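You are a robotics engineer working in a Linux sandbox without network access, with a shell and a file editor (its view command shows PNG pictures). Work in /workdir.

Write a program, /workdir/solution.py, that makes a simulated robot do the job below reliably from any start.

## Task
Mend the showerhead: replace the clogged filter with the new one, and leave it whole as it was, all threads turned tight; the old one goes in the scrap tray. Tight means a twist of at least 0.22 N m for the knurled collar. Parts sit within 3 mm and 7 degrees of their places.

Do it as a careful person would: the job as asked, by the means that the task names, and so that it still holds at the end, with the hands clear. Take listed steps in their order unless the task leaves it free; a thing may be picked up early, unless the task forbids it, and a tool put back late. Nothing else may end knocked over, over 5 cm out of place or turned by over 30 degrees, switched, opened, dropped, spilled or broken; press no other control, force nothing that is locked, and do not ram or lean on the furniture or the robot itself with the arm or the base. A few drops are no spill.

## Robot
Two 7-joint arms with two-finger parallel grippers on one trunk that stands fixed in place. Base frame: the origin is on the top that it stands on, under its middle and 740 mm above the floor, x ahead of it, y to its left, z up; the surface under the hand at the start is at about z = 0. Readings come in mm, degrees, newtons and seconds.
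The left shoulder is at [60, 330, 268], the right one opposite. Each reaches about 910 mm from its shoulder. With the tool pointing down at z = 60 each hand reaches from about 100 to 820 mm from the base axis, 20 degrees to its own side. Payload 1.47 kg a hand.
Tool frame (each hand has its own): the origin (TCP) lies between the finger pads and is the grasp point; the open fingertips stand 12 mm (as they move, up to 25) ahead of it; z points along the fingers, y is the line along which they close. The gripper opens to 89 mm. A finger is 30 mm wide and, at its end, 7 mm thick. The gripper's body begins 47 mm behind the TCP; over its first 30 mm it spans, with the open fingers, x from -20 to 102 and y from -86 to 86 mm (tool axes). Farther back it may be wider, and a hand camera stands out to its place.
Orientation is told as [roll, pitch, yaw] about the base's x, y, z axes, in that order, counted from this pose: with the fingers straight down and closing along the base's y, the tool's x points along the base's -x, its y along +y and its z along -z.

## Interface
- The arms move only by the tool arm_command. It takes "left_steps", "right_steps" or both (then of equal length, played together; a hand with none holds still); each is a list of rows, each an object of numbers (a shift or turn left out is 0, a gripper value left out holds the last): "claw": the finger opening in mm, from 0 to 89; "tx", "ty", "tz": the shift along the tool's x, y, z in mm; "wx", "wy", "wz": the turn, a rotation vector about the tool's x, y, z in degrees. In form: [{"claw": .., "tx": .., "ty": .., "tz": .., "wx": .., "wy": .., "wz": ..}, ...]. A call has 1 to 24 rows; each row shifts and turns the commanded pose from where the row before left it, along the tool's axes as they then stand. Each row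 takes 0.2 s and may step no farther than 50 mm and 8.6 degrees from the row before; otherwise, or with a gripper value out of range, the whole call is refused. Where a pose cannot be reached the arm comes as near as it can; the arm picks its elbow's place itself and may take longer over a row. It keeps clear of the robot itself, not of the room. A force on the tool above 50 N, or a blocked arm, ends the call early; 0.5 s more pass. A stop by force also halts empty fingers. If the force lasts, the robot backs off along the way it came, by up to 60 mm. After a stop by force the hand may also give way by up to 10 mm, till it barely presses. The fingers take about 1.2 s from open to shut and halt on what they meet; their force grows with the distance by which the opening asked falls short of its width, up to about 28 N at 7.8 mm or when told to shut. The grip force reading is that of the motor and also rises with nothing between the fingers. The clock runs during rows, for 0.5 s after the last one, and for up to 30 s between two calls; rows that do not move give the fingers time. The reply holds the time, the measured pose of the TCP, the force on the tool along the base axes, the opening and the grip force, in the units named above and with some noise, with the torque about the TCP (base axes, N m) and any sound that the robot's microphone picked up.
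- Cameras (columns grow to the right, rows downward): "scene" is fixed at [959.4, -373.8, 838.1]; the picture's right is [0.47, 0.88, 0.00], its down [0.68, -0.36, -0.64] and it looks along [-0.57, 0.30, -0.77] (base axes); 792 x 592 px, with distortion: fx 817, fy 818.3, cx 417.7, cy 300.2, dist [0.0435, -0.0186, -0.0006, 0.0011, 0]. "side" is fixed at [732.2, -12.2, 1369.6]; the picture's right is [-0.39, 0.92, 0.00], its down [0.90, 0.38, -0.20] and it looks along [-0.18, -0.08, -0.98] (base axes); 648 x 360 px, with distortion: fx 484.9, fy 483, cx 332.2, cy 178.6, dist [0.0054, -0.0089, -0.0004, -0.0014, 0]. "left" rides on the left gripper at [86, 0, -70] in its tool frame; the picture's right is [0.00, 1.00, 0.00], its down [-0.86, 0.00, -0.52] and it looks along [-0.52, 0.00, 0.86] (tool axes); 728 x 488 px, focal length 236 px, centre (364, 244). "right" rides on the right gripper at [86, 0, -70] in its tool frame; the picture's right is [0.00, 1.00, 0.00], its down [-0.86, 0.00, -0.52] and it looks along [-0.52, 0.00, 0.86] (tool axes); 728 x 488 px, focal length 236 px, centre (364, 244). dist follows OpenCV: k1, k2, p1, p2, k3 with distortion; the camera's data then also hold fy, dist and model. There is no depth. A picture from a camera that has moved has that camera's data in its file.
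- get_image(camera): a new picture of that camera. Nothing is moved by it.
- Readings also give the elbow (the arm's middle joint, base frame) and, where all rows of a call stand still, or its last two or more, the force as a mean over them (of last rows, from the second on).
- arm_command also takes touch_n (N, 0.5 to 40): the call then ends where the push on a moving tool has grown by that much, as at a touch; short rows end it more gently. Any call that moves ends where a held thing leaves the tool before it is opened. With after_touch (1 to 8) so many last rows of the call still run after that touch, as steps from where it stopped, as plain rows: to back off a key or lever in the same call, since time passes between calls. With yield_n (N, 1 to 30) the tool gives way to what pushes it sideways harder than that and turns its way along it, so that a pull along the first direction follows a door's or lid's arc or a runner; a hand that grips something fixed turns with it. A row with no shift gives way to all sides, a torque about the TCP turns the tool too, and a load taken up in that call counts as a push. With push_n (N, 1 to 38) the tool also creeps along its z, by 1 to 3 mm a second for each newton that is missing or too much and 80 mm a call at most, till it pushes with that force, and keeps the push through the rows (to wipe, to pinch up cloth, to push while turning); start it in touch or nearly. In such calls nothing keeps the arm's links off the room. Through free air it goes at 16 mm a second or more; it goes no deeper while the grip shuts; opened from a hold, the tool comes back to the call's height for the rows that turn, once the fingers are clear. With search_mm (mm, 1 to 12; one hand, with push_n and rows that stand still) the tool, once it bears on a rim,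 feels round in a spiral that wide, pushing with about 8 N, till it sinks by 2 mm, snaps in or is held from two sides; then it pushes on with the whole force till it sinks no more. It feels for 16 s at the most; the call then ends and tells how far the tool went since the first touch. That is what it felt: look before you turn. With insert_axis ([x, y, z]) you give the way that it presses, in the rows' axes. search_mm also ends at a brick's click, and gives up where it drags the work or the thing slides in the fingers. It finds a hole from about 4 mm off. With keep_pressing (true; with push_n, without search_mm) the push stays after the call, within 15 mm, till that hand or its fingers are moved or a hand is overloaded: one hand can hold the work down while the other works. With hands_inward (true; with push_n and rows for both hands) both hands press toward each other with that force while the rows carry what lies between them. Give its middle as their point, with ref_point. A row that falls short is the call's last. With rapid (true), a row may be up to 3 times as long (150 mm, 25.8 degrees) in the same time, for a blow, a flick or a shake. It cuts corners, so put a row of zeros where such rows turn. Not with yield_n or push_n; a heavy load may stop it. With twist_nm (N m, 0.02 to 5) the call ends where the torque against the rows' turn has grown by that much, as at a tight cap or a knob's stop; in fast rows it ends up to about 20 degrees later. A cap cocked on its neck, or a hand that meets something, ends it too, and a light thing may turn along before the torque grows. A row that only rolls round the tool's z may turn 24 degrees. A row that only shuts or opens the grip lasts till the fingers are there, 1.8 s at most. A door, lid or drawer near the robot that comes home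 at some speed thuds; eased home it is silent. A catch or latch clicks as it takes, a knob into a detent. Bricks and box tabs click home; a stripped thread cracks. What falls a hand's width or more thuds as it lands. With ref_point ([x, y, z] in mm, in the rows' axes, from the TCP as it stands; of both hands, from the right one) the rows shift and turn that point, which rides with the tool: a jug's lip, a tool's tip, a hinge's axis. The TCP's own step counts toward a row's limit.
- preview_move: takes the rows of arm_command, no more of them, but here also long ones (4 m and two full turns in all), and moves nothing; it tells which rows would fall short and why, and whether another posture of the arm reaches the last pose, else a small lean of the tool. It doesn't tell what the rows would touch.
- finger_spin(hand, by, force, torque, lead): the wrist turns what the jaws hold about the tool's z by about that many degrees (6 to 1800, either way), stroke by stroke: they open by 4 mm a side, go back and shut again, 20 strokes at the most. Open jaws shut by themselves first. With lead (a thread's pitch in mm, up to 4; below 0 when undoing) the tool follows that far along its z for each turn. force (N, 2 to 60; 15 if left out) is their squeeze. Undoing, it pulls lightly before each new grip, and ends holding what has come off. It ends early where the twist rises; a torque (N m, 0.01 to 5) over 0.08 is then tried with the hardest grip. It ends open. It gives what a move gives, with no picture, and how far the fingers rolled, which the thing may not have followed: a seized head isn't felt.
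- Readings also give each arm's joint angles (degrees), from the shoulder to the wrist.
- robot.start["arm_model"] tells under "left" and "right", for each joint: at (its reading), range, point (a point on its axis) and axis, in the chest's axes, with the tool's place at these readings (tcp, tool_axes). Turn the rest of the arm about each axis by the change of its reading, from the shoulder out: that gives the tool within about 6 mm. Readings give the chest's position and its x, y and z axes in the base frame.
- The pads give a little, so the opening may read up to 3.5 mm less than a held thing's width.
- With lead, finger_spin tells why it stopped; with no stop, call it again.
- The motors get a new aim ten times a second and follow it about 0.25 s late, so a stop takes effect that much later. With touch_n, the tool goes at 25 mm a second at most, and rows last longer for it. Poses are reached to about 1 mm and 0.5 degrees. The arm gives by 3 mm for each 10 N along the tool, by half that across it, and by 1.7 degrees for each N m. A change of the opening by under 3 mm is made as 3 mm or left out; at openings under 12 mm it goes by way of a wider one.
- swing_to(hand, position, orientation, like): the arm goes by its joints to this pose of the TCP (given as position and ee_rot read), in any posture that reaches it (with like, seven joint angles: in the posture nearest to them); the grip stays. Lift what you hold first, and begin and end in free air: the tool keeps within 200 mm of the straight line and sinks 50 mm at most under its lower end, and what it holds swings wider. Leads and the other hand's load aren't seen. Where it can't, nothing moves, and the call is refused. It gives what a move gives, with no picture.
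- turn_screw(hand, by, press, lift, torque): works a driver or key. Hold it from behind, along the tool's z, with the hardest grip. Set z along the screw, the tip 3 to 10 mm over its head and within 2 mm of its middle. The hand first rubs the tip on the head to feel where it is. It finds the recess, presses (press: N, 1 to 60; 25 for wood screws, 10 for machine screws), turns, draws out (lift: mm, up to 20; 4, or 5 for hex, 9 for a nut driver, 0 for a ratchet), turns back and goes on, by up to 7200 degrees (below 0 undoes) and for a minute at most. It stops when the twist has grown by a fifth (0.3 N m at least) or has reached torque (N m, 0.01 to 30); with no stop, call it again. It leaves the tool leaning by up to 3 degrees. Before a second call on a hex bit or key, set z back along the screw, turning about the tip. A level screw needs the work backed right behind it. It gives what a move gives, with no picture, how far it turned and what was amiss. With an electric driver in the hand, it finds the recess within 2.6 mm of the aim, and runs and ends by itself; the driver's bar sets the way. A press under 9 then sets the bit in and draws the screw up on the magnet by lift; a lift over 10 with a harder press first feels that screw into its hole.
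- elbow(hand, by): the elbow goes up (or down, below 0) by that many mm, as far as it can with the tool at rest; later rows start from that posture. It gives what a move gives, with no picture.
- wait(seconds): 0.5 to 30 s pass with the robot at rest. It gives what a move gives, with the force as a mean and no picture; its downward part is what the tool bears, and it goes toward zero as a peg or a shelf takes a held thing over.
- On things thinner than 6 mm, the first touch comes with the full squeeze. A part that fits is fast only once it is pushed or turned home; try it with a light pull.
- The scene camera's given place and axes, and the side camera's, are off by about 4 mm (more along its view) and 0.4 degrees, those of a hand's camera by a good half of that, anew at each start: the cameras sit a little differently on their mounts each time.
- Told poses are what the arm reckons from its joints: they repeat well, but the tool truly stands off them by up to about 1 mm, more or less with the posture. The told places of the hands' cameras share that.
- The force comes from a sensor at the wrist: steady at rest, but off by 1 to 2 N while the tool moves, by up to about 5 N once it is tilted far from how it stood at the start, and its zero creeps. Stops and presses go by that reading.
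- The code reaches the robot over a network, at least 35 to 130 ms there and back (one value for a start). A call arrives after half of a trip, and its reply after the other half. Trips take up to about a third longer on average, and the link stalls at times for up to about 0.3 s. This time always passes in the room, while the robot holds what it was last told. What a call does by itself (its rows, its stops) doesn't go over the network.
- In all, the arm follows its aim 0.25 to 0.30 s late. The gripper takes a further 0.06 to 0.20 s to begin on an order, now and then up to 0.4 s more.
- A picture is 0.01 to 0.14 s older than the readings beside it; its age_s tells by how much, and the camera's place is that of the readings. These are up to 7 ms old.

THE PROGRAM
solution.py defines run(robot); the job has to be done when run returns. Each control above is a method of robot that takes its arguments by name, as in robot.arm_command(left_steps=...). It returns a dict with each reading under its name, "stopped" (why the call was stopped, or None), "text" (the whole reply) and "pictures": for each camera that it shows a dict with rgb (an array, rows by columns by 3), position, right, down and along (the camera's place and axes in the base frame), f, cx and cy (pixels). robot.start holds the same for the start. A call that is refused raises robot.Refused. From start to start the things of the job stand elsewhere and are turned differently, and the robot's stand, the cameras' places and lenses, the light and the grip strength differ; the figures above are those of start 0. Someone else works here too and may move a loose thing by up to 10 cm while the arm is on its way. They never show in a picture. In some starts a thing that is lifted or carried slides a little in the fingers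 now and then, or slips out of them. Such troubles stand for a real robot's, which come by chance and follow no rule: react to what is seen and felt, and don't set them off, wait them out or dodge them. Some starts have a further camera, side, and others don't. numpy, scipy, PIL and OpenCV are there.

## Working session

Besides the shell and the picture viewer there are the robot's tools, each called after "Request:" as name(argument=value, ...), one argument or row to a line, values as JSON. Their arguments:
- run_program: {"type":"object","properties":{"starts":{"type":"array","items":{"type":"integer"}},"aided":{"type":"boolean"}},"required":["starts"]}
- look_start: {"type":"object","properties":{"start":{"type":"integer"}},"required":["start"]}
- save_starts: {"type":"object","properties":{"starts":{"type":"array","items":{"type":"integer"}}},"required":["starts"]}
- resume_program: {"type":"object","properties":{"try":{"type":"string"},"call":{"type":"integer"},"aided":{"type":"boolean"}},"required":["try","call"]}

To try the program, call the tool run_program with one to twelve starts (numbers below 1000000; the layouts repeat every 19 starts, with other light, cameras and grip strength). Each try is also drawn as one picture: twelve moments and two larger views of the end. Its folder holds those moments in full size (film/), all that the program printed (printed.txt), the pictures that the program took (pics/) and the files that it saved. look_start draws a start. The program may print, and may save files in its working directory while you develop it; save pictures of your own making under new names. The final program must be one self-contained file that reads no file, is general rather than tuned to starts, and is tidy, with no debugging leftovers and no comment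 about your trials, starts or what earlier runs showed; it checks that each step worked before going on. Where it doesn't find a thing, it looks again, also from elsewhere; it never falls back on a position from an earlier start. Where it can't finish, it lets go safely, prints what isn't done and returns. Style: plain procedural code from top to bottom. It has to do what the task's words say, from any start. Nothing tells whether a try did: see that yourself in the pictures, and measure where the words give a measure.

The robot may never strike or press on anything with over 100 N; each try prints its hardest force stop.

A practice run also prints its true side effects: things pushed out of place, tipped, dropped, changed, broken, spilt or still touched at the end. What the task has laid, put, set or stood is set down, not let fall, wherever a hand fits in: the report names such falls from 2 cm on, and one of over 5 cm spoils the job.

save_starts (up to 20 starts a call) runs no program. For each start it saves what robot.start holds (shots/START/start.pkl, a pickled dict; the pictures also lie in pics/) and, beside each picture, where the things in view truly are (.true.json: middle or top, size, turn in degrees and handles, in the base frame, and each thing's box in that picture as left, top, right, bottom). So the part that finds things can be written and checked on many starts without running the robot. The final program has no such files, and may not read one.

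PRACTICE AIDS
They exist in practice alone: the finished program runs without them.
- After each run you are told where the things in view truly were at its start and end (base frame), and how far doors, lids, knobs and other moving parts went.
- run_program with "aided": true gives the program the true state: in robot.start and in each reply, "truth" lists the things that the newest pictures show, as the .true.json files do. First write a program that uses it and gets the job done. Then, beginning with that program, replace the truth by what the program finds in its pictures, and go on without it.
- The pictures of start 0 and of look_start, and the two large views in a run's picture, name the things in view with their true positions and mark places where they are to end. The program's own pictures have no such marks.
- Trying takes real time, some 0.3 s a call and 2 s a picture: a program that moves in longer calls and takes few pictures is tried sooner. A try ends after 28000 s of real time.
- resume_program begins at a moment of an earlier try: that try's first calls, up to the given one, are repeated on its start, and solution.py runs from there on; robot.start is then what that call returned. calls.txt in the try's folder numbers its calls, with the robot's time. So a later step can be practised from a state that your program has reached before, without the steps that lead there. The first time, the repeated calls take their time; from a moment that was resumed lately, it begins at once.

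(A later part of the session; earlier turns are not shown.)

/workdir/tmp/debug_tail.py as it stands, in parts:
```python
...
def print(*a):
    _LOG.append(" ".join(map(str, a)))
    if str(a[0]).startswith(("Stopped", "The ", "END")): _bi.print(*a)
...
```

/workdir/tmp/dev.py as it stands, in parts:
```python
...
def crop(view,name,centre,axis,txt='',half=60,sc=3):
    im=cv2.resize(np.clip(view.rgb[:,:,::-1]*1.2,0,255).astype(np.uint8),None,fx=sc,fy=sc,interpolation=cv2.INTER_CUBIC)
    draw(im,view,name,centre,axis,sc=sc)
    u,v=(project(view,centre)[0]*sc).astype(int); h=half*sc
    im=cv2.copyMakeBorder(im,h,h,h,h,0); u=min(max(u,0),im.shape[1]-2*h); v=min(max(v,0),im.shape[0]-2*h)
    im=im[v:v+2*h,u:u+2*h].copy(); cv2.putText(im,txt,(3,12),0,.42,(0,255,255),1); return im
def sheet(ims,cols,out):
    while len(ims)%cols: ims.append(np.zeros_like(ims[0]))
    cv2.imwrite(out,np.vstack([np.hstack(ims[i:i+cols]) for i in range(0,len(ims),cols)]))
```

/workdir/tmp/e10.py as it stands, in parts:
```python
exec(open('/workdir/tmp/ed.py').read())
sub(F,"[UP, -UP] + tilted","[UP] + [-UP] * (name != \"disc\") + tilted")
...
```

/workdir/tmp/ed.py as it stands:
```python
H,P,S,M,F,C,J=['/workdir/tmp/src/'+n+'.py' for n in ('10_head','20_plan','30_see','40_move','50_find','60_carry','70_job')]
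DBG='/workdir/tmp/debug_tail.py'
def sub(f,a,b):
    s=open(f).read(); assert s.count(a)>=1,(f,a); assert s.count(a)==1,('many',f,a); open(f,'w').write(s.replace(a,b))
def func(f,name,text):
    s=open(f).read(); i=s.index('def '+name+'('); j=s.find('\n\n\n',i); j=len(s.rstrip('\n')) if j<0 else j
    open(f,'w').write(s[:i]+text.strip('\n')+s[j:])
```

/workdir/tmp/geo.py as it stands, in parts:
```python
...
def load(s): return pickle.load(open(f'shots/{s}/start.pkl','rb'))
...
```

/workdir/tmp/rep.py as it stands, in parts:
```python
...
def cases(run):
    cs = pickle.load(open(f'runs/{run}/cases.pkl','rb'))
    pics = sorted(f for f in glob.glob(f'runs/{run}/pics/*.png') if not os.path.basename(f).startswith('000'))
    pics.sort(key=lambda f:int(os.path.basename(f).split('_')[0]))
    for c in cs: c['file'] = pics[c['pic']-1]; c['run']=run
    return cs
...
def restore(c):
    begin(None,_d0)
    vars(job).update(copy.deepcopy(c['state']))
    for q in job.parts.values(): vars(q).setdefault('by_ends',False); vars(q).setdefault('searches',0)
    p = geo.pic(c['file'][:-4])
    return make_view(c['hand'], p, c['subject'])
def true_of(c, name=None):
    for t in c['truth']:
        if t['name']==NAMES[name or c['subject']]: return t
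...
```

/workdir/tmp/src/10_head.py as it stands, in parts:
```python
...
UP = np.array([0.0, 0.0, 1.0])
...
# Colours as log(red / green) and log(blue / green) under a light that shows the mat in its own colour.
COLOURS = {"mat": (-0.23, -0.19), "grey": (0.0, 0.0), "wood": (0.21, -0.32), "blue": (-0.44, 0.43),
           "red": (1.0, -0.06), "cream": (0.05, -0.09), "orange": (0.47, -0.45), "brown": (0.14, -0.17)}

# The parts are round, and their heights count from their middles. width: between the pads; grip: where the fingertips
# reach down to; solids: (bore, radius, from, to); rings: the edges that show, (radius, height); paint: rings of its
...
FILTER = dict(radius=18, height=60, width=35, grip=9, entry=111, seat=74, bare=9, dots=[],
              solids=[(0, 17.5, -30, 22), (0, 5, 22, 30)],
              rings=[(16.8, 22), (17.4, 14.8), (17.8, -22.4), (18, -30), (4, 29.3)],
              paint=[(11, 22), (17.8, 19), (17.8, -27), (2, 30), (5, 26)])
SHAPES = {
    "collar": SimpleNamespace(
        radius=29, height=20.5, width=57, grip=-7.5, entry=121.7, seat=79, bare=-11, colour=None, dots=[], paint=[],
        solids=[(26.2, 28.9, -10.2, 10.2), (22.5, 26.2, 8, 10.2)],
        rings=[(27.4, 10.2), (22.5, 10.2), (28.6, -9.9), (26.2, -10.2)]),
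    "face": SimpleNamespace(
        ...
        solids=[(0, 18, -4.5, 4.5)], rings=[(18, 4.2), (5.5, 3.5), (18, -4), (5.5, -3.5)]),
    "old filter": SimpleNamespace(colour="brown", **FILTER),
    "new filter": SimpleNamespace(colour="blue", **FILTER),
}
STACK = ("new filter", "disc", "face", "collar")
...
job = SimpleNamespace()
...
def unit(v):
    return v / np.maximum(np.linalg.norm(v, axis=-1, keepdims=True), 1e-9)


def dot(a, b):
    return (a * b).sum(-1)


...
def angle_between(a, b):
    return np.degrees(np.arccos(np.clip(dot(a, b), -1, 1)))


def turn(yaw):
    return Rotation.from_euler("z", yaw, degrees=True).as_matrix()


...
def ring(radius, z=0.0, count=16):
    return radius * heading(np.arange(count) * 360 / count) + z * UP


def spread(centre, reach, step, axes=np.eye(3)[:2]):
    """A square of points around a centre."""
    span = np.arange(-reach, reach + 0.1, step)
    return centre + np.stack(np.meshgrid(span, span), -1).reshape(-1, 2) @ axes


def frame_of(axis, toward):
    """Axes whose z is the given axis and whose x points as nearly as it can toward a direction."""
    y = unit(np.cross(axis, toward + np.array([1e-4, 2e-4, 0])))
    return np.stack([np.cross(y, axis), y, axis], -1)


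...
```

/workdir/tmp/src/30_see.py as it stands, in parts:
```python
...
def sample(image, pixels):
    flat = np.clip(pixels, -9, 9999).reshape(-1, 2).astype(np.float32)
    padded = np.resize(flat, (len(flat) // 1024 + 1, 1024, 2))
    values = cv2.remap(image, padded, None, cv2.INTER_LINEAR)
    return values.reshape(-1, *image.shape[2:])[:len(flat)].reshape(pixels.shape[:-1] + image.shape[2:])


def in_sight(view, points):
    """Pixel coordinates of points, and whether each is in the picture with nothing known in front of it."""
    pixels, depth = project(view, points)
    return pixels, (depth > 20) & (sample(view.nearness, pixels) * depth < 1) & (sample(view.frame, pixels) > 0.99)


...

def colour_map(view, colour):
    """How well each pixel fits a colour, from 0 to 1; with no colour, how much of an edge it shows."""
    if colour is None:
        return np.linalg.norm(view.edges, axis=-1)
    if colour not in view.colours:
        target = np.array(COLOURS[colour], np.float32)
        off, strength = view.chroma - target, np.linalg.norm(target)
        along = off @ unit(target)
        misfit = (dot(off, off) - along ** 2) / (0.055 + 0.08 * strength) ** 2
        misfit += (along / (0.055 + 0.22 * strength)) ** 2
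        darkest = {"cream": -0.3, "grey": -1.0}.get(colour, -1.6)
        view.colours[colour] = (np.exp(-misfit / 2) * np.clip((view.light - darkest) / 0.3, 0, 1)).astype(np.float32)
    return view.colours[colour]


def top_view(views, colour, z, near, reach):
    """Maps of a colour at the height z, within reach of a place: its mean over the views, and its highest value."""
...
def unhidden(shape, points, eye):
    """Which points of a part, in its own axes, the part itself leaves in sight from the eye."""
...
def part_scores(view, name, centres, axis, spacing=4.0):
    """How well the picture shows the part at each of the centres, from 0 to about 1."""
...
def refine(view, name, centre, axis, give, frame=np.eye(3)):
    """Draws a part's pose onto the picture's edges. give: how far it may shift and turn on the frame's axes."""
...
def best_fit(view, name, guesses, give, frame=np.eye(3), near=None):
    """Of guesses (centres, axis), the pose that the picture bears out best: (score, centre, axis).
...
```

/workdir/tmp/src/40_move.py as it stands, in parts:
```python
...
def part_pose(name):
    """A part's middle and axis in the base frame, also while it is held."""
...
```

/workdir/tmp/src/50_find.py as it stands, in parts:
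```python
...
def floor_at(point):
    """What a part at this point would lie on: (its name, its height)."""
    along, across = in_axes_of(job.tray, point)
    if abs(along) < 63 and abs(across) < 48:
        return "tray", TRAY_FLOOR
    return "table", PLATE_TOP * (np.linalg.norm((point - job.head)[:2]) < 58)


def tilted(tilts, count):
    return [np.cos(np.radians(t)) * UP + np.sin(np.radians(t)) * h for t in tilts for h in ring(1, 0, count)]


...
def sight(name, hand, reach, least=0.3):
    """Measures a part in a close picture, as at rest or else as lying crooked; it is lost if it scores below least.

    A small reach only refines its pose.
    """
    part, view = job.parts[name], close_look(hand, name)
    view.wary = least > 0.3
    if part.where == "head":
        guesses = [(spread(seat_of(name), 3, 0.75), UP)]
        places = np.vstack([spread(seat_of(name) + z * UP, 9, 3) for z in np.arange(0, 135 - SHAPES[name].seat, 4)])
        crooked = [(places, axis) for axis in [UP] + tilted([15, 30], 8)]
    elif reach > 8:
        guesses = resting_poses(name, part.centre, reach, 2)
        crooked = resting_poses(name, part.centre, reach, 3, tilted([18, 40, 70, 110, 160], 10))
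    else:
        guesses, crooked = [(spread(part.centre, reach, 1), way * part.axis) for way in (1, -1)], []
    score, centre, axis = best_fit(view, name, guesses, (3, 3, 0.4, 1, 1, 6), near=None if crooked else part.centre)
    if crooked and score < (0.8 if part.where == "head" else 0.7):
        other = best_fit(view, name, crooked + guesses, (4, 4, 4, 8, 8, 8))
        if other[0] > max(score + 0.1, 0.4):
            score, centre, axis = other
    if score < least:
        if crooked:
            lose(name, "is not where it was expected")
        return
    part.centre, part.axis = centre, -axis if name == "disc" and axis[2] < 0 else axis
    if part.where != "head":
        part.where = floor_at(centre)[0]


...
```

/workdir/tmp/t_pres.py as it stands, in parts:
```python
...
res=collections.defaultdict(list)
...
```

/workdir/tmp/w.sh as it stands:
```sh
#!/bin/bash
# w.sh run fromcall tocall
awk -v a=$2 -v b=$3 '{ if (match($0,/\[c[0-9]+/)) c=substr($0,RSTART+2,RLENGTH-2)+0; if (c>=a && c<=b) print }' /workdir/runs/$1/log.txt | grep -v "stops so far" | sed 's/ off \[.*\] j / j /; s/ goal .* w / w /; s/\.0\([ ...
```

View /workdir/tmp/o.png

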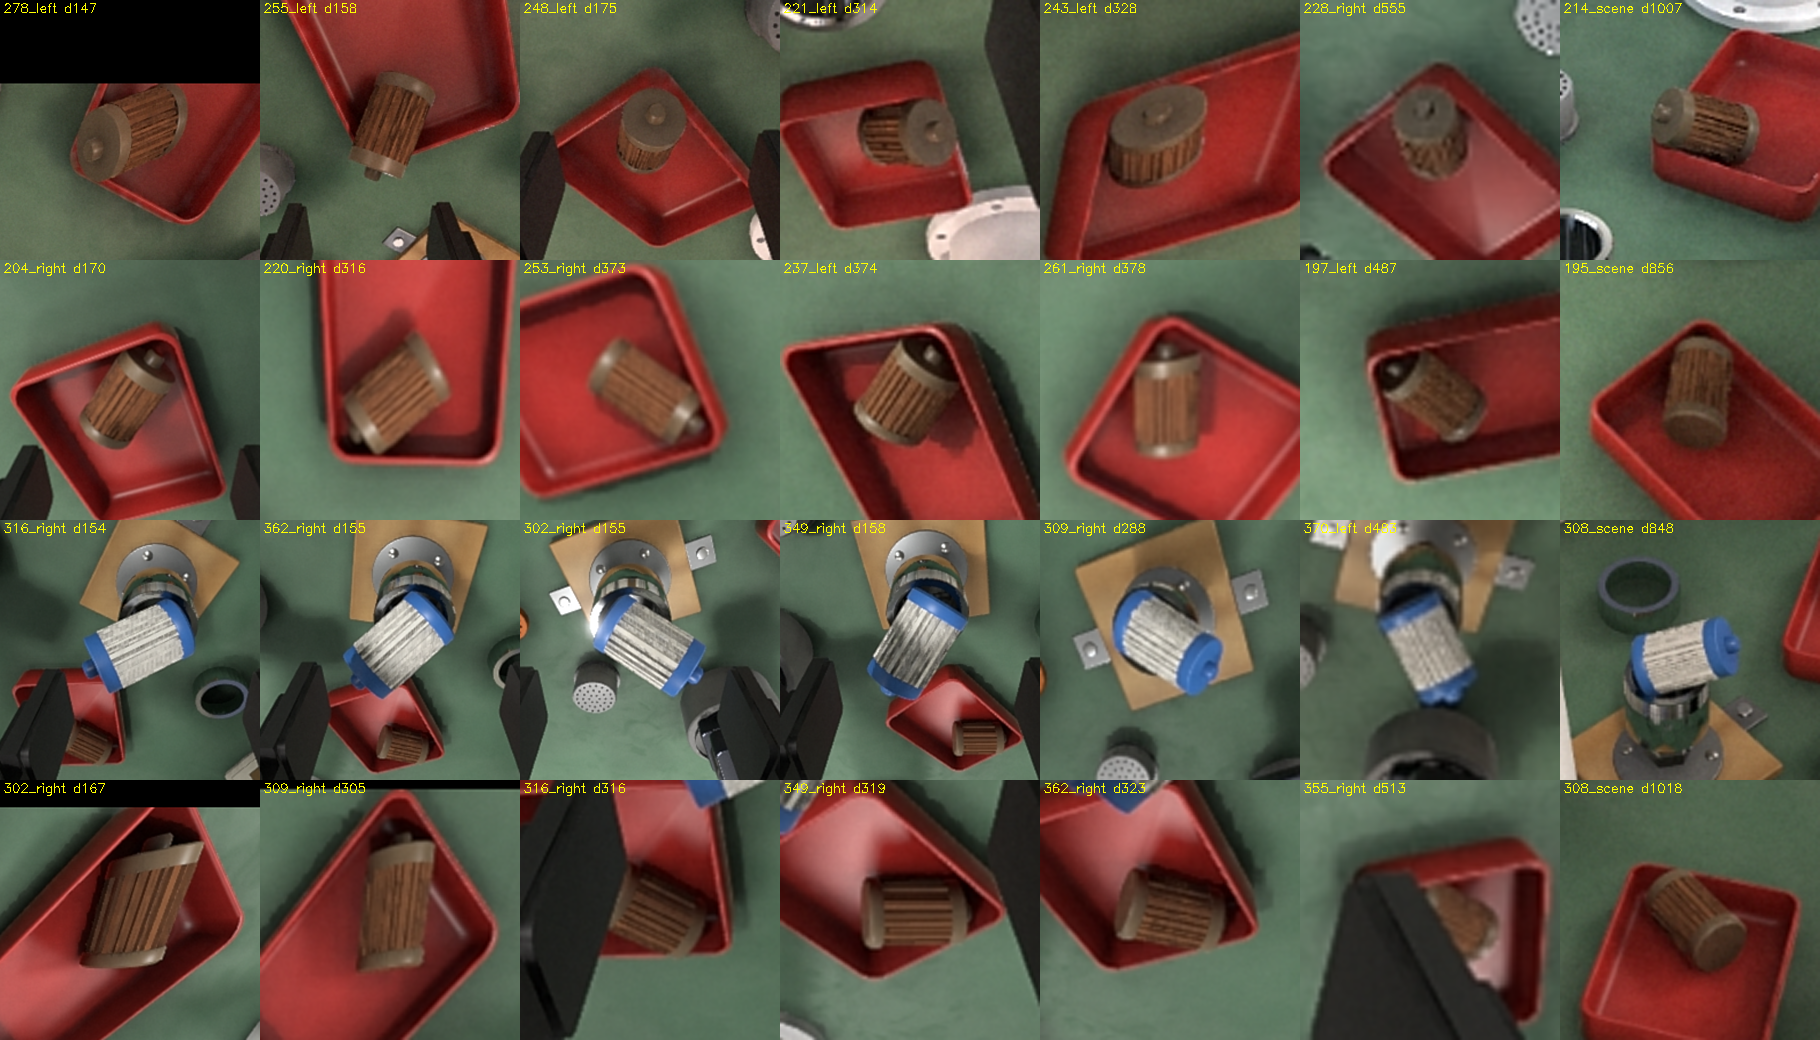

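```bash
cd /workdir; cat > tmp/t_col.py <<'E'
exec(open('/workdir/tmp/rep.py').read())
name='old filter'; rows=[]
for run in sorted(os.path.basename(os.path.dirname(f)) for f in glob.glob('runs/*/cases.pkl')):
    if run<'024': continue
    try: cs=cases(run)
    except Exception as e: continue
    n=0
    for c in cs:
        t=true_of(c,name)
        if not t or c['subject']!=name or c['state']['parts'][name].where in('hand','head') or t['centre'][2]>45: continue
        v=restore(c); mid=np.array(t['centre'],float); v.wary=False
        job.parts[name].where='table'
        axes=tilted([t['tilt']],24) if t['tilt']>3 else [UP]
        sc,ce,ax=best_fit(v,name,[(spread(mid,2,1),a) for a in axes],(2,2,2,4,4,4))
        fr=frame_of(ax,v.eye-ce); eye=(v.eye-ce)@fr; out=[]
        for rings in ([(11,22),(17.8,19),(17.8,-27)],[(17.5,8),(17.5,-4),(17.5,-16)]):
            p=np.vstack([ring(r,z,36) for r,z in rings]); p=p[unhidden(SHAPES[name],p,eye)]
            px,seen=in_sight(v,ce+p@fr.T)
            if seen.sum()<5: out.append(None); continue
            out.append((np.median(sample(v.chroma,px)[seen],0).round(2).tolist(),round(float(np.median(sample(v.light,px)[seen])),2)))
        print(run,c['pic'],floor_at(mid)[0],t['tilt'],round(sc,2),*[None if o is None else '%.2f %.2f L%.1f'%(*o[0],o[1]) for o in out],sep=' | ')
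        n+=1
        if n>=2: break
E
python3 tmp/t_col.py 2>&1 | tail -70
```

```text
024_start1 | 29 | tray | 0 | 0.88 | 0.31 -0.25 L-0.7 | 0.38 -0.25 L-0.8
024_start10 | 26 | tray | 0 | 0.83 | 0.24 -0.14 L-0.3 | 0.40 -0.23 L-0.8
024_start4 | 26 | tray | 0 | 0.9 | 0.24 -0.18 L-0.3 | 0.39 -0.23 L-0.8
024_start6 | 26 | tray | 0 | 0.83 | 0.15 -0.13 L-0.7 | 0.46 -0.16 L-1.4
024_start8 | 26 | tray | 0 | 0.95 | 0.23 -0.23 L-0.6 | 0.44 -0.26 L-1.0
024_start9 | 26 | tray | 0 | 0.93 | 0.22 -0.22 L-0.6 | 0.47 -0.25 L-1.0
026_start11 | 26 | tray | 0 | 0.77 | 0.30 -0.15 L-0.7 | 0.46 -0.21 L-1.2
026_start12 | 26 | tray | 0 | 0.84 | 0.26 -0.20 L-0.7 | 0.44 -0.27 L-1.2
026_start14 | 26 | tray | 0 | 0.85 | 0.31 -0.14 L-0.7 | 0.61 -0.27 L-1.4
027_start13 | 26 | tray | 0 | 0.81 | 0.25 -0.21 L-0.6 | 0.42 -0.23 L-0.9
027_start15 | 29 | tray | 0 | 0.66 | 0.26 -0.20 L-0.7 | 0.43 -0.19 L-1.1
027_start16 | 26 | tray | 0 | 1.02 | 0.27 -0.20 L-0.7 | 0.41 -0.21 L-1.1
028_start0 | 31 | tray | 0 | 0.78 | 0.24 -0.18 L-0.8 | 0.39 -0.18 L-1.0
028_start17 | 30 | tray | 0 | 0.84 | 0.20 -0.18 L-0.6 | 0.39 -0.17 L-1.0
028_start18 | 33 | tray | 0 | 0.9 | 0.28 -0.18 L-0.7 | 0.41 -0.23 L-1.1
028_start2 | 35 | tray | 0 | 0.84 | 0.23 -0.19 L-0.4 | 0.40 -0.25 L-0.8
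031_start20 | 31 | tray | 0 | 0.91 | 0.25 -0.18 L-0.7 | 0.37 -0.21 L-0.7
031_start22 | 31 | tray | 0 | 0.74 | 0.28 -0.14 L-0.6 | 0.48 -0.18 L-1.0
031_start23 | 36 | tray | 0 | 0.85 | 0.23 -0.18 L-0.3 | 0.40 -0.25 L-0.8
031_start24 | 40 | table | 0 | 0.85 | 0.12 -0.21 L-0.2 | 0.28 -0.25 L-0.9
031_start24 | 41 | table | 0 | 0.87 | 0.13 -0.22 L-0.2 | 0.28 -0.25 L-0.9
031_start25 | 32 | tray | 0 | 0.84 | 0.18 -0.12 L-0.5 | 0.42 -0.19 L-1.1
031_start26 | 34 | tray | 0 | 0.8 | 0.26 -0.17 L-0.5 | 0.42 -0.23 L-1.2
033_start27 | 34 | tray | 0 | 0.8 | 0.26 -0.23 L-0.6 | 0.43 -0.25 L-0.9
033_start28 | 29 | tray | 0 | 0.71 | 0.24 -0.15 L-0.8 | 0.49 -0.26 L-1.3
033_start29 | 30 | tray | 0 | 0.86 | 0.23 -0.10 L0.1 | 0.44 -0.25 L-0.9
033_start30 | 41 | tray | 61 | 0.53 | 0.22 -0.14 L-0.4 | 0.50 -0.26 L-0.8
033_start30 | 51 | tray | 61 | 0.74 | 0.18 -0.17 L-0.3 | 0.39 -0.30 L-0.5
033_start31 | 26 | tray | 0 | 0.81 | 0.22 -0.20 L-0.6 | 0.39 -0.21 L-1.0
033_start32 | 35 | tray | 91 | 0.66 | 0.39 -0.22 L-0.7 | 0.40 -0.33 L-0.4
033_start33 | 26 | tray | 91 | 0.52 | 0.19 -0.20 L-0.4 | 0.41 -0.32 L-0.8
033_start33 | 42 | tray | 91 | 0.75 | 0.28 -0.22 L-0.3 | 0.41 -0.33 L-0.7
033_start34 | 38 | tray | 55 | 0.74 | 0.20 -0.14 L-0.4 | 0.37 -0.31 L-0.5
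033_start35 | 23 | tray | 0 | 1.1 | 0.38 -0.13 L-0.8 | None
```

```bash
cd /workdir; cat tmp/t_sight.py; cat tmp/mk_resume.py; cat tmp/t_pres.py | head -40; tmp/w.sh 033_start34 150 215 | head -50
```

```text
exec(open('/workdir/tmp/rep.py').read())
ims=[]
_bf=best_fit; sc=[]
def best_fit(*a,**k):
    r=_bf(*a,**k); sc.append(round(float(r[0]),2)); return r
for run in sys.argv[1:]:
    for c in cases(run):
        n=c['subject']
        if c['state']['parts'][n].where=='hand' or c['pic']<14: continue
        v=restore(c); sc.clear(); t0=time.time()
        close_look=lambda h,s:v
        try: sight(n,c['hand'],24)
        except Trouble as e: print(e)
        ce,ax=part_pose(n); t=true_of(c)
        if t is None: print(run,c['pic'],n,'no truth',sc); continue
        err=(ce-t['centre']); tilt=angle_between(ax,UP)
        bad=np.linalg.norm(err)>2.2 or abs(tilt-t['tilt'])>3
        print(run,c['pic'],n,job.parts[n].where,sc,err.round(1),round(tilt,1),t['tilt'],round(time.time()-t0,1),'BAD' if bad else '')
        if bad or sc[0]<0.68: ims.append(crop(v,n,ce,ax,f"{run[-7:]} {c['pic']} {sc}",half=70,sc=3))
if ims: sheet(ims[:12],3,'tmp/a.png')
# usage: mk_resume.py RUN PIC yaw0 yaw1 'python statements'
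import sys,pickle,base64,zlib
run,pic=sys.argv[1],int(sys.argv[2])
c=[c for c in pickle.load(open(f'runs/{run}/cases.pkl','rb')) if c['pic']==pic][0]
st={k:v for k,v in c['state'].items() if k not in('reading','aim')}
b=base64.b64encode(zlib.compress(pickle.dumps(st))).decode()
open('tmp/resume_tail.py','w').write(f'''
import base64 as _b, zlib as _z
def _run(robot):
    start = dict(robot.wait(seconds=0.5)); start["pictures"] = {{}}
    for cam in ("scene", "left", "right", "side"):
        try: start["pictures"][cam] = robot.get_image(camera=cam)["pictures"][cam]
        except robot.Refused: pass
    begin(robot, start)
    vars(job).update(_pickle.loads(_z.decompress(_b.b64decode("{b}"))))
    job.yaws = np.array([{sys.argv[3]}, {sys.argv[4]}], float)
    look_around(); map_obstacles()
    {sys.argv[5] if len(sys.argv)>5 else 'pass'}
    try: persist(12, put_together)
    except GiveUp as e: print("Stopped", e)
    withdraw()
''')
exec(open('/workdir/tmp/rep.py').read())
import collections
def head_fit(view,name):
    guesses = [(spread(seat_of(name), 3, 0.75), UP)]
    places = np.vstack([spread(seat_of(name) + z * UP, 9, 3) for z in np.arange(0, 135 - SHAPES[name].seat, 4)])
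    crooked = [(places, axis) for axis in [UP] + tilted([15, 30], 8)]
    a=best_fit(view, name, guesses, (3, 3, 0.4, 1, 1, 6))
    b=best_fit(view, name, crooked + guesses, (4, 4, 4, 8, 8, 8))
    return round(float(a[0]),2), round(float(b[0]),2)
res=collections.defaultdict(list)
for run in sys.argv[1:]:
  for c in cases(run):
    st=c['state']; hand=c['hand']
    if st['head'] is None or c['pic']<14 or c['pic']>70: continue
    pos=np.array(st['reading'][hand+'_position'])
    if np.linalg.norm((pos-st['head'])[:2])>20 or pos[2]<140 or any(p.where=='hand' for p in st['parts'].values()): continue
    inhead=[n for n in ('collar','face','disc','old filter','new filter') if st['parts'][n].where=='head']
    if run=='027_start15' and c['pic']==18: inhead=['collar']+inhead
    top=inhead[0] if inhead else None
    above={'face':'collar','disc':'face','old filter':'disc','new filter':'disc',None:'new filter','collar':None}[top]
    for name,present in ((top,1),(above,0)):
        if name is None: continue
        c2=dict(c,subject=name,state=copy.deepcopy(st)); c2['state']['parts'][name].where='head'; c2['state']['parts'][name].axis=UP
        c2['state']['parts'][name].centre=st['head']+SHAPES[name].seat*UP
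        if top=='collar' and name=='collar' and c['pic']==18: c2['state']['collar_height']=85
        if name=='collar' and not present: c2['state']['collar_height']=85
        v=restore(c2); v.wary=True
        res[name,present].append(head_fit(v,name))
for k in sorted(res): print(k,' '.join(f'{a}/{b}' for a,b in res[k]))
travel [c154 p25 t312] left [410,30,340,0,0,-106] j [143,12,-110,103,12,82,105] elb 56
travel [c158 p25 t321] right [410,-330,420,0,0,-126] j [17,-22,-12,106,-4,96,-49] elb 29
spot [c161 p28 t321] old filter 0.24 ([303,-494,30],[0,0,1])
travel [c164 p28 t330] left [360,30,340,0,0,-112] j [160,20,-126,109,16,83,99] elb 85
travel [c166 p28 t333] right [410,-430,420,0,0,-112] j [16,-22,-24,105,-9,95,-76] elb 51
spot [c169 p31 t333] old filter 0.22 ([295,-504,34],[0,0,1])
travel [c172 p31 t343] left [360,30,340,0,0,-108] j [167,18,-130,109,13,82,105] elb 69
travel [c174 p31 t346] right [360,-530,420,0,0,177] j [-2,-22,-23,105,-9,96,-22] elb 52
spot [c177 p34 t346] old filter 0.21 ([643,-513,30],[0,0,1])
travel [c180 p34 t356] left [310,30,340,0,0,-113] j [175,26,-136,115,18,84,101] elb 100
travel [c182 p34 t359] right [410,-530,420,0,0,160] j [-4,-13,-21,98,-5,94,-5] elb 25
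spot [c185 p37 t359] old filter 0.27 ([298,-495,21.5],[-0.92,-0.38,0])
travel [c189 p37 t372] right [298,-495,100,0,0,200] j [-11,-25,-26,162,-17,42,-42] elb 54
sight [c191 p38 t374] old filter right [0.35,0.77] tray [289.1,-507,36.9] [0.53,0.34,0.78] TRUE [282,-509,35] tilt 55 yaw -61.0
== [c191 p38 t374] put_together [] cpu 88
travel [c196 p38 t388] left [97,-13,106,0,-15,165] j [174,36,-101,142,52,69,23] elb 180
sight [c198 p39 t389] new filter left [0.97] table [93.6,-15.8,30] [-0.01,-0,1] TRUE [94,-16,30] tilt 0 yaw 52.0
move [c200 p39 t394] False [95.3,-16.2,66.1,0.4,-14.8,165] w 54.0 
sight [c202 p40 t395] new filter left [0.86] table [93.4,-15.9,29.9] [-0.01,-0,1] TRUE [94,-16,30] tilt 0 yaw 52.0
make_way right [510,-230,340,0,-0,185] j [5,-3,7,102,0,82,7] elb [94.8,-320.1,563.8]
travel [c211 p40 t412] left [234,-239,194,0,-15,165] j [83,36,-22,73,24,84,44] elb 35
grip  [c213 p41 t413] new filter [0.68,0.67] in hand [7,-0.3,36.3] -15.2 change [-0.3,-0.3,0.7] -> [231.3,-238.7,156.3] TRUE [232,-239,157] tilt 1 yaw 52.0
move [c215 p41 t423] True [277.5,-251.4,110.6,0,-15.1,164.9] w 34.0 [275,-250.4,73.7]
```

```bash
cd /workdir; cat > tmp/t_reg.py <<'E'
exec(open('/workdir/tmp/rep.py').read())
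_bf=best_fit; sc=[]
def best_fit(*a,**k):
    r=_bf(*a,**k); sc.append(round(float(r[0]),2)); return r
only=sys.argv[2]; res={}
for run in sys.argv[3:]:
    for c in cases(run):
        n=c['subject']
        if c['state']['parts'][n].where=='hand' or c['pic']<14 or only not in n: continue
        v=restore(c); sc.clear(); t0=time.time(); p=job.parts[n]
        close_look=lambda h,s:v
        try: sight(n,c['hand'],24,0.42 if p.searches else 0.3)
        except Trouble as e: pass
        t=true_of(c)
        err=None if t is None else round(float(np.linalg.norm(p.centre-t['centre'])),1)
        tilt=None if t is None else round(float(angle_between(p.axis,UP)-t['tilt']))
        res[run,c['pic']]=(n,p.where,list(sc),err,tilt,round(time.time()-t0,1))
pickle.dump(res,open(sys.argv[1],'wb'))
E
cat > tmp/t_cmp.py <<'E'
import pickle,sys,glob
A,B={},{}
for f in glob.glob(sys.argv[1]+'*.pkl'): A.update(pickle.load(open(f,'rb')))
for f in glob.glob(sys.argv[2]+'*.pkl'): B.update(pickle.load(open(f,'rb')))
def bad(r): return r[1]=='lost' or r[3] is not None and (r[3]>2.6 or abs(r[4])>5)
print(len(A),len(B),sum(map(bad,A.values())),sum(map(bad,B.values())),'time',round(sum(r[5] for r in A.values())),round(sum(r[5] for r in B.values())))
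for k in sorted(B):
    if k in A and (bad(A[k]) or bad(B[k])): print(*k,A[k][:5],'=>',B[k][1:])
E
R1="028_start0 028_start17 028_start18 028_start2 031_start20 031_start22 031_start23 031_start24 031_start25"; R2="031_start26 $(cd runs; ls -d 033*)"
(python3 tmp/t_reg.py tmp/regA1.pkl filter $R1 & python3 tmp/t_reg.py tmp/regA2.pkl filter $R2; wait)
python3 - <<'E'
exec(open('/workdir/tmp/ed.py').read())
sub(H,'''COLOURS = {"mat": (-0.23, -0.19), "grey": (0.0, 0.0), "wood": (0.21, -0.32), "blue": (-0.44, 0.43),
           "red": (1.0, -0.06), "cream": (0.05, -0.09), "orange": (0.47, -0.45), "brown": (0.14, -0.17)}
''','''COLOURS = {"mat": (-0.23, -0.19), "grey": (0.0, 0.0), "wood": (0.21, -0.32), "blue": (-0.44, 0.43),
           "red": (1.0, -0.06), "cream": (0.05, -0.09), "orange": (0.47, -0.45),
           "brown": [(0.14, -0.18), (0.27, -0.19), (0.42, -0.26)]}
''')
sub(H,'''              rings=[(16.8, 22), (17.4, 14.8), (17.8, -22.4), (18, -30), (4, 29.3)],
              paint=[(11, 22), (17.8, 19), (17.8, -27), (2, 30), (5, 26)])
''','''              rings=[(16.8, 22), (17.4, 14.8), (17.8, -22.4), (18, -30), (4, 29.3)])
CAPS = [(11, 22), (17.8, 19), (17.8, -27), (2, 30), (5, 26)]
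''')
sub(H,'''    "old filter": SimpleNamespace(colour="brown", **FILTER),
    "new filter": SimpleNamespace(colour="blue", **FILTER),
''','''    "old filter": SimpleNamespace(colour="brown", paint=CAPS + [(17.5, 6), (17.5, -12)], **FILTER),
    "new filter": SimpleNamespace(colour="blue", paint=CAPS, **FILTER),
''')
func(S,'colour_map','''
def colour_map(view, colour):
    """How well each pixel fits any shade of a colour, from 0 to 1; with no colour, how much of an edge it shows."""
    if colour is None:
        return np.linalg.norm(view.edges, axis=-1)
    if colour not in view.colours:
        misfit = np.inf
        for shade in np.atleast_2d(COLOURS[colour]).astype(np.float32):
            off, strength = view.chroma - shade, np.linalg.norm(shade)
            along = (off @ unit(shade)) ** 2
            across = dot(off, off) - along
            misfit = np.minimum(misfit, across / (0.055 + 0.08 * strength) ** 2 + along / (0.055 + 0.22 * strength) ** 2)
        darkest = {"cream": -0.3, "grey": -1.0}.get(colour, -1.6)
        view.colours[colour] = (np.exp(-misfit / 2) * np.clip((view.light - darkest) / 0.3, 0, 1)).astype(np.float32)
    return view.colours[colour]
''')
sub(S,'''            along = (off @ unit(shade)) ** 2
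            across = dot(off, off) - along
            misfit = np.minimum(misfit, across / (0.055 + 0.08 * strength) ** 2 + along / (0.055 + 0.22 * strength) ** 2)
''','''            along = off @ unit(shade)
            across = (dot(off, off) - along ** 2) / (0.055 + 0.08 * strength) ** 2
            misfit = np.minimum(misfit, across + (along / (0.055 + 0.22 * strength)) ** 2)
''')
sub(F,'''        crooked = [(places, axis) for axis in [UP] + tilted([15, 30], 8)]
''','''        crooked = [(places, axis) for axis in [UP] + tilted([15, 30], 8)]
        if "filter" in name:
            across = np.vstack([spread(job.head + z * UP, 18, 3) for z in (94, 98, 102)])
            crooked += [(across, axis) for axis in tilted([50, 70, 90, 115], 14)]
''')
sub(F,'tilted([18, 40, 70, 110, 160], 10)','tilted([18, 40, 62, 118, 160], 12)')
E
(python3 tmp/t_reg.py tmp/regB1.pkl filter $R1 & python3 tmp/t_reg.py tmp/regB2.pkl filter $R2; wait); python3 tmp/t_cmp.py tmp/regA tmp/regB
```

```text
152 152 30 28 time 242 307
028_start0 34 ('new filter', 'lost', [0.13, 0.29], 106.9, 0) => ('lost', [0.13, 0.38], 106.9, 0, 2.4)
028_start0 42 ('new filter', 'lost', [0.1, 0.19], 102.9, -91) => ('lost', [0.1, 0.25], 102.9, -91, 2.4)
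028_start0 52 ('new filter', 'lost', [0.12, 0.19], 102.9, -91) => ('lost', [0.12, 0.37], 102.9, -91, 2.7)
028_start0 75 ('new filter', 'lost', [0.12, 0.22], 102.9, -91) => ('lost', [0.12, 0.26], 102.9, -91, 2.8)
028_start0 80 ('new filter', 'lost', [0.3, 0.35], 44.6, -1) => ('lost', [0.3, 0.4], 44.6, -1, 4.7)
028_start0 81 ('new filter', 'lost', [0.13, 0.2], 102.9, -91) => ('lost', [0.13, 0.34], 102.9, -91, 2.7)
028_start0 86 ('new filter', 'lost', [0.24, 0.41], 41.8, -1) => ('lost', [0.24, 0.33], 41.8, -1, 4.7)
028_start0 95 ('new filter', 'lost', [0.08, 0.18], 102.9, -91) => ('lost', [0.08, 0.38], 102.9, -91, 2.9)
028_start0 100 ('new filter', 'lost', [0.13, 0.22], 102.9, -91) => ('lost', [0.13, 0.26], 102.9, -91, 3.0)
028_start17 33 ('new filter', 'lost', [0.15, 0.24], 101.6, 0) => ('lost', [0.15, 0.32], 101.6, 0, 3.3)
028_start2 38 ('new filter', 'lost', [0.12, 0.18], 133.1, 0) => ('lost', [0.12, 0.32], 133.1, 0, 2.7)
031_start23 41 ('new filter', 'head', [0.88], 2.8, 0) => ('head', [0.88], 2.8, 0, 0.2)
031_start24 35 ('old filter', 'lost', [0.11, 0.37], 105.0, 0) => ('head', [0.12, 0.49], 110.9, 94, 4.6)
031_start26 39 ('new filter', 'head', [0.12, 0.9], 3.8, -1) => ('head', [0.12, 0.9], 3.8, -1, 2.7)
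031_start26 40 ('new filter', 'head', [0.19, 0.82], 4.3, -1) => ('head', [0.19, 0.82], 4.3, -1, 2.7)
033_start30 41 ('old filter', 'lost', [0.23, 0.32], 214.6, 119) => ('lost', [0.33, 0.36], 214.6, 119, 5.2)
033_start30 51 ('old filter', 'table', [0.32, 0.53], 25.0, -42) => ('tray', [0.38, 0.62], 7.8, -22, 4.6)
033_start30 52 ('old filter', 'lost', [0.17, 0.34], 25.0, -42) => ('lost', [0.31, 0.4], 25.0, -42, 4.9)
033_start30 59 ('old filter', 'lost', [0.26, 0.4], 132.4, 29) => ('lost', [0.29, 0.38], 132.4, 29, 4.4)
033_start32 35 ('old filter', 'lost', [0.28, 0.37], 8.3, -1) => ('tray', [0.4, 0.54], 29.8, -72, 4.5)
033_start33 26 ('old filter', 'lost', [0.35, 0.31], 9.9, -1) => ('lost', [0.39, 0.44], 9.9, -1, 4.9)
033_start33 44 ('new filter', 'table', [0.51, 0.62], 14.2, 41) => ('table', [0.51, 0.52], 1.1, 0, 4.4)
033_start33 47 ('new filter', 'lost', [0.09, 0.32], 27.0, -66) => ('head', [0.09, 0.94], 6.1, 1, 2.8)
033_start33 51 ('new filter', 'lost', [0.07, 0.22], 27.0, -66) => ('head', [0.07, 0.81], 7.1, 47, 2.8)
033_start33 61 ('new filter', 'lost', [0.06, 0.24], 27.0, -66) => ('head', [0.06, 0.5], 6.9, 48, 3.3)
033_start33 65 ('new filter', 'lost', [0.1, 0.21], 27.0, -66) => ('head', [0.1, 0.83], 7.2, 48, 3.4)
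033_start33 75 ('new filter', 'lost', [0.15, 0.27], 27.0, -66) => ('head', [0.15, 0.76], 1.9, 0, 3.6)
033_start33 79 ('new filter', 'lost', [0.11, 0.23], 27.0, -66) => ('head', [0.11, 0.69], 3.1, 0, 3.1)
033_start34 38 ('old filter', 'tray', [0.35, 0.77], 7.7, -16) => ('tray', [0.4, 0.82], 13.2, 66, 4.2)
033_start35 24 ('new filter', 'lost', [0.03, 0.03], 93.0, 0) => ('lost', [0.03, 0.03], 93.0, 0, 4.5)<string>:664: RuntimeWarning: invalid value encountered in divide
```

```bash
cd /workdir; cat > tmp/t_hard.py <<'E'
exec(open('/workdir/tmp/rep.py').read())
HARD=[('033_start30',51),('033_start30',52),('033_start32',35),('033_start33',26),('033_start34',38),('033_start33',44),('033_start33',51),('033_start33',61),('031_start24',35),('028_start0',34)]
ims=[]
for run,pic in HARD:
    c=[c for c in cases(run) if c['pic']==pic][0]; n=c['subject']; v=restore(c); v.wary=True; t=true_of(c); p=job.parts[n]
    mid=np.array(t['centre'],float)
    if np.linalg.norm(mid-p.centre)<50:
        sc,ce,ax=best_fit(v,n,[(spread(mid,2,1),a) for a in (tilted([t['tilt']],36) if t['tilt']>3 else [UP])],(2,2,2,4,4,4))
        ims.append(crop(v,n,ce,ax,f'{run} {pic} true {sc:.2f}',half=60,sc=3))
    else: sc=0
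    _bf=best_fit; L=[]
    def best_fit(*a,**k):
        r=_bf(*a,**k); L.append(r); return r
    close_look=lambda h,s:v
    t0=time.time()
    try: sight(n,c['hand'],24,0.42)
    except Trouble: pass
    best_fit=_bf
    s2,ce,ax=max(L,key=lambda r:r[0])
    ims.append(crop(v,n,ce,ax,f'found {s2:.2f}',half=60,sc=3))
    print(run,pic,n,'true',round(sc,2),'found',[round(float(r[0]),2) for r in L],p.where,'err',np.linalg.norm(ce-mid).round(1),round(angle_between(ax,UP)),t['tilt'],round(time.time()-t0,1))
sheet(ims,6,'tmp/o.png')
E
python3 tmp/t_hard.py
```

```text
033_start30 51 old filter true 0.75 found [0.38, 0.62] tray err 7.8 39 61 4.3
033_start30 52 old filter true 0.67 found [0.31, 0.4] lost err 5.0 62 61 4.4
033_start32 35 old filter true 0.66 found [0.4, 0.54] tray err 29.8 19 91 4.0
033_start33 26 old filter true 0.67 found [0.39, 0.44] lost err 13.7 116 91 4.0
033_start34 38 old filter true 0.76 found [0.4, 0.82] tray err 13.2 121 55 4.3
033_start33 44 new filter true 0.52 found [0.51, 0.52] table err 14.1 42 0 4.5
033_start33 51 new filter true 0.72 found [0.07, 0.81] head err 7.1 113 66 2.5
033_start33 61 new filter true 0.67 found [0.06, 0.5] head err 6.9 114 66 2.6
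031_start24 35 old filter true 0 found [0.12, 0.49] head err 110.9 94 0 2.5
028_start0 34 new filter true 0 found [0.13, 0.38] lost err 123.2 119 0 2.4
```

View /workdir/tmp/o.png

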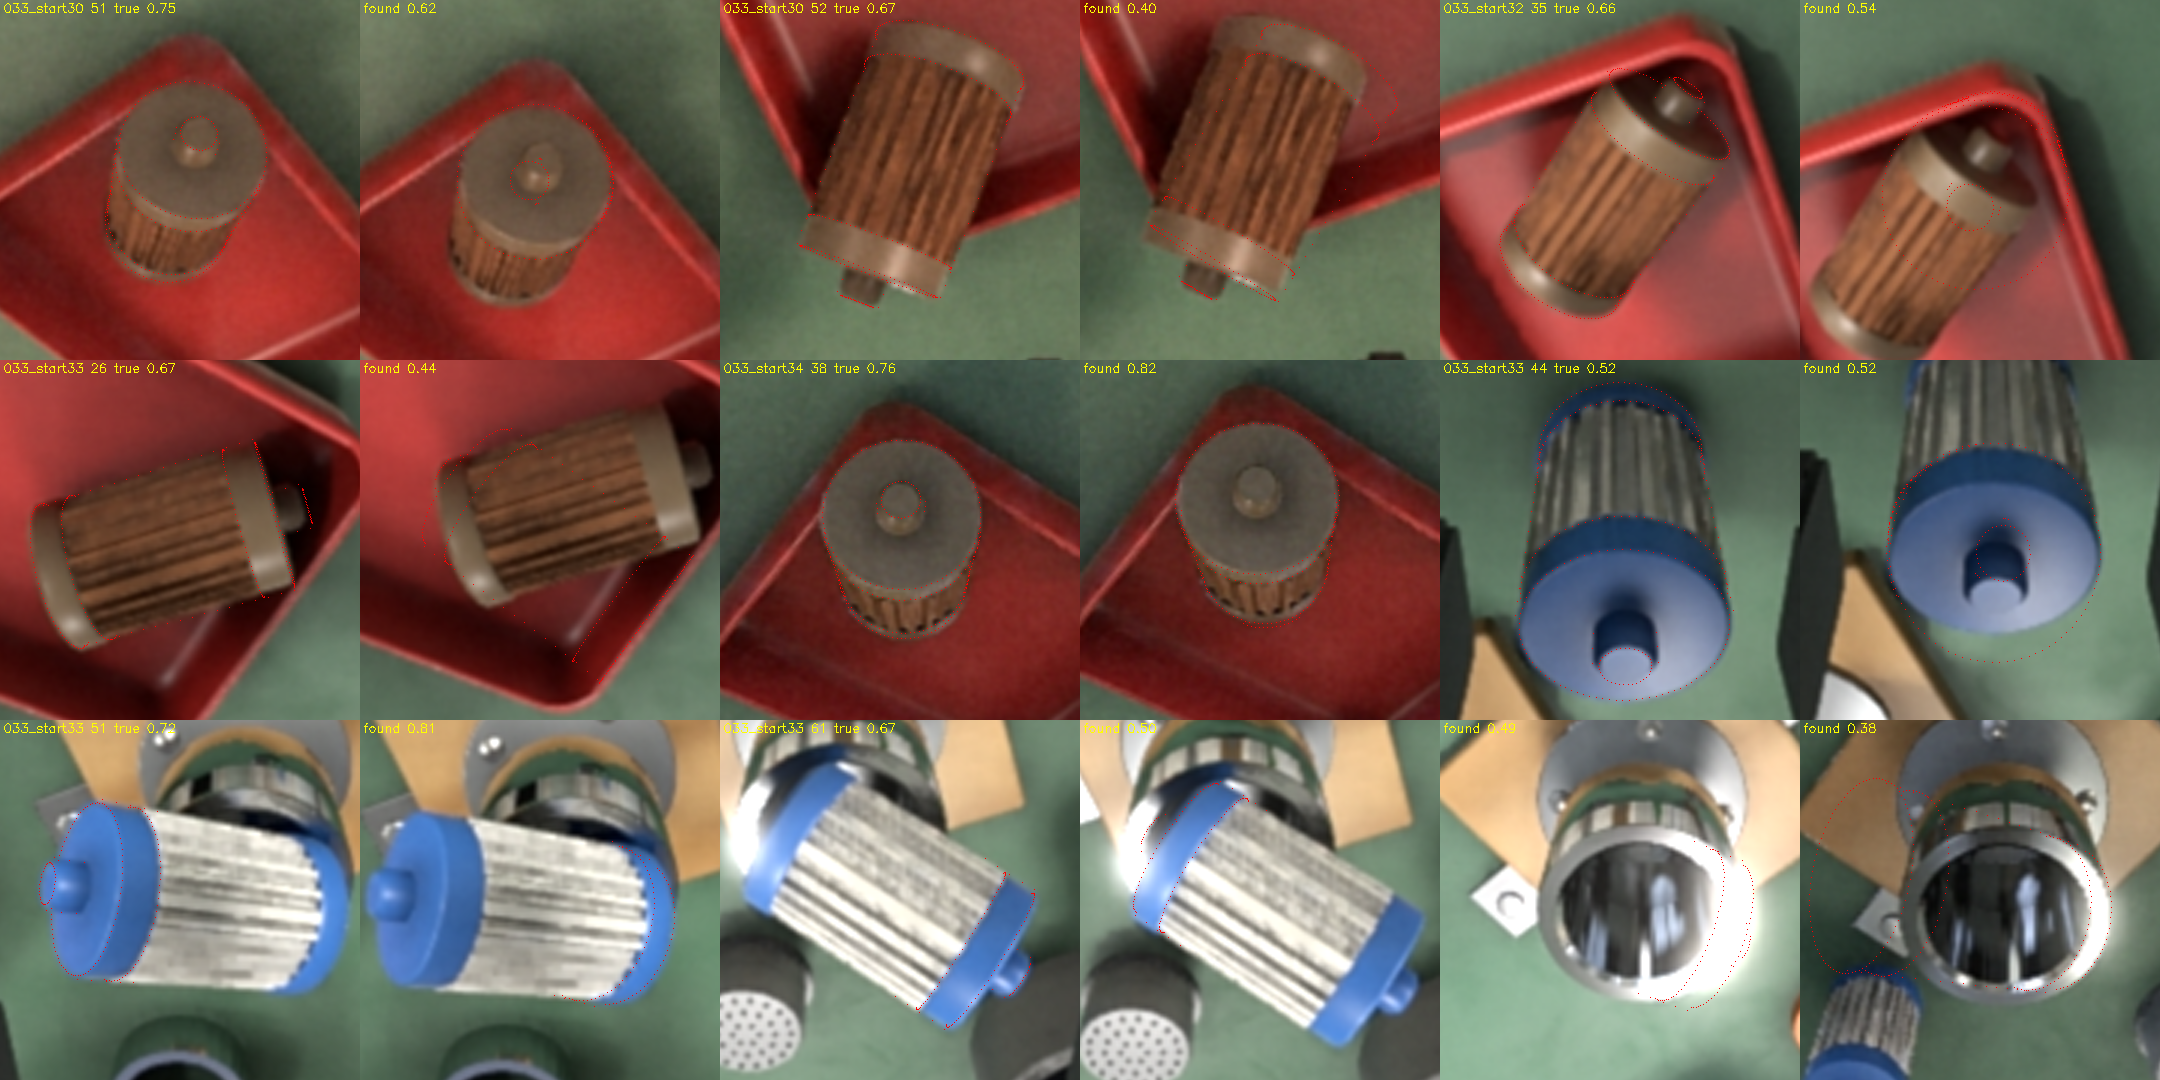

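```bash
cd /workdir; python3 - <<'E'
exec(open('/workdir/tmp/ed.py').read())
func(S,'best_fit','''
def best_fit(view, name, guesses, give, frame=np.eye(3), near=None, rough=False):
    """Of guesses (centres, axis), the pose that the picture bears out best: (score, centre, axis).

    A pose loses score by turning the part over, and the more so if the view does not show the collar's lip well.
    With near, it also loses by its distance from that point and by any smaller turn. Rough guesses get a second round.
    """
    def scores(centres, axis, spacing):
        turned = angle_between(axis, known)
        loss = overturn * (turned > 120)
        if near is not None:
            loss += 0.006 * np.linalg.norm(centres - near, axis=1) + 0.004 * min(turned, 180 - turned)
        return part_scores(view, name, centres, axis, spacing) - loss

    def best_of(guesses):
        rated = [(scores(centres, axis, 4), centres, axis) for centres, axis in guesses]
        rated.sort(key=lambda item: -item[0].max())
        return [(centres[each.argmax()], axis) for each, centres, axis in rated]

    middle, known = part_pose(name)
    overturn = 0.3 if name == "collar" and not 0.35 < abs(unit(view.eye - middle) @ known) < 0.93 else 0.04
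    ranked = best_of(guesses)
    if rough:
        ranked = best_of((spread(centre, 7.5, 1.5), way * frame_of(axis, UP) @ lean) for centre, axis in ranked[:14]
                         for lean in [UP] + tilted([10], 6) for way in (1, -1))
    fits = [refine(view, name, centre, axis, np.array(give), frame) for centre, axis in ranked[:5 + 3 * rough]]
    return max(((scores(centre[None], axis, 2)[0], centre, axis) for centre, axis in fits), key=lambda item: item[0])
''')
sub(F,'''        other = best_fit(view, name, crooked + guesses, (4, 4, 4, 8, 8, 8))
''','''        other = best_fit(view, name, crooked + guesses, (4, 4, 4, 8, 8, 8), rough=True)
''')
E
python3 tmp/t_hard.py
```

```text
033_start30 51 old filter true 0.75 found [0.38, 0.75] tray err 10.1 41 61 6.8
033_start30 52 old filter true 0.67 found [0.31, 0.67] tray err 2.2 59 61 7.0
033_start32 35 old filter true 0.66 found [0.4, 0.6] tray err 13.4 127 91 6.9
033_start33 26 old filter true 0.67 found [0.39, 0.67] tray err 2.5 87 91 7.4
033_start34 38 old filter true 0.76 found [0.4, 0.84] tray err 16.9 26 55 6.7
033_start33 44 new filter true 0.52 found [0.51, 0.65] table err 18.3 50 0 6.9
033_start33 51 new filter true 0.72 found [0.07, 0.81] head err 7.1 113 66 4.6
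033_start33 61 new filter true 0.67 found [0.06, 0.73] head err 0.4 66 66 4.7
031_start24 35 old filter true 0 found [0.12, 0.53] head err 93.8 160 0 5.0
028_start0 34 new filter true 0 found [0.13, 0.38] lost err 123.2 119 0 4.7<string>:664: RuntimeWarning: invalid value encountered in divide
```

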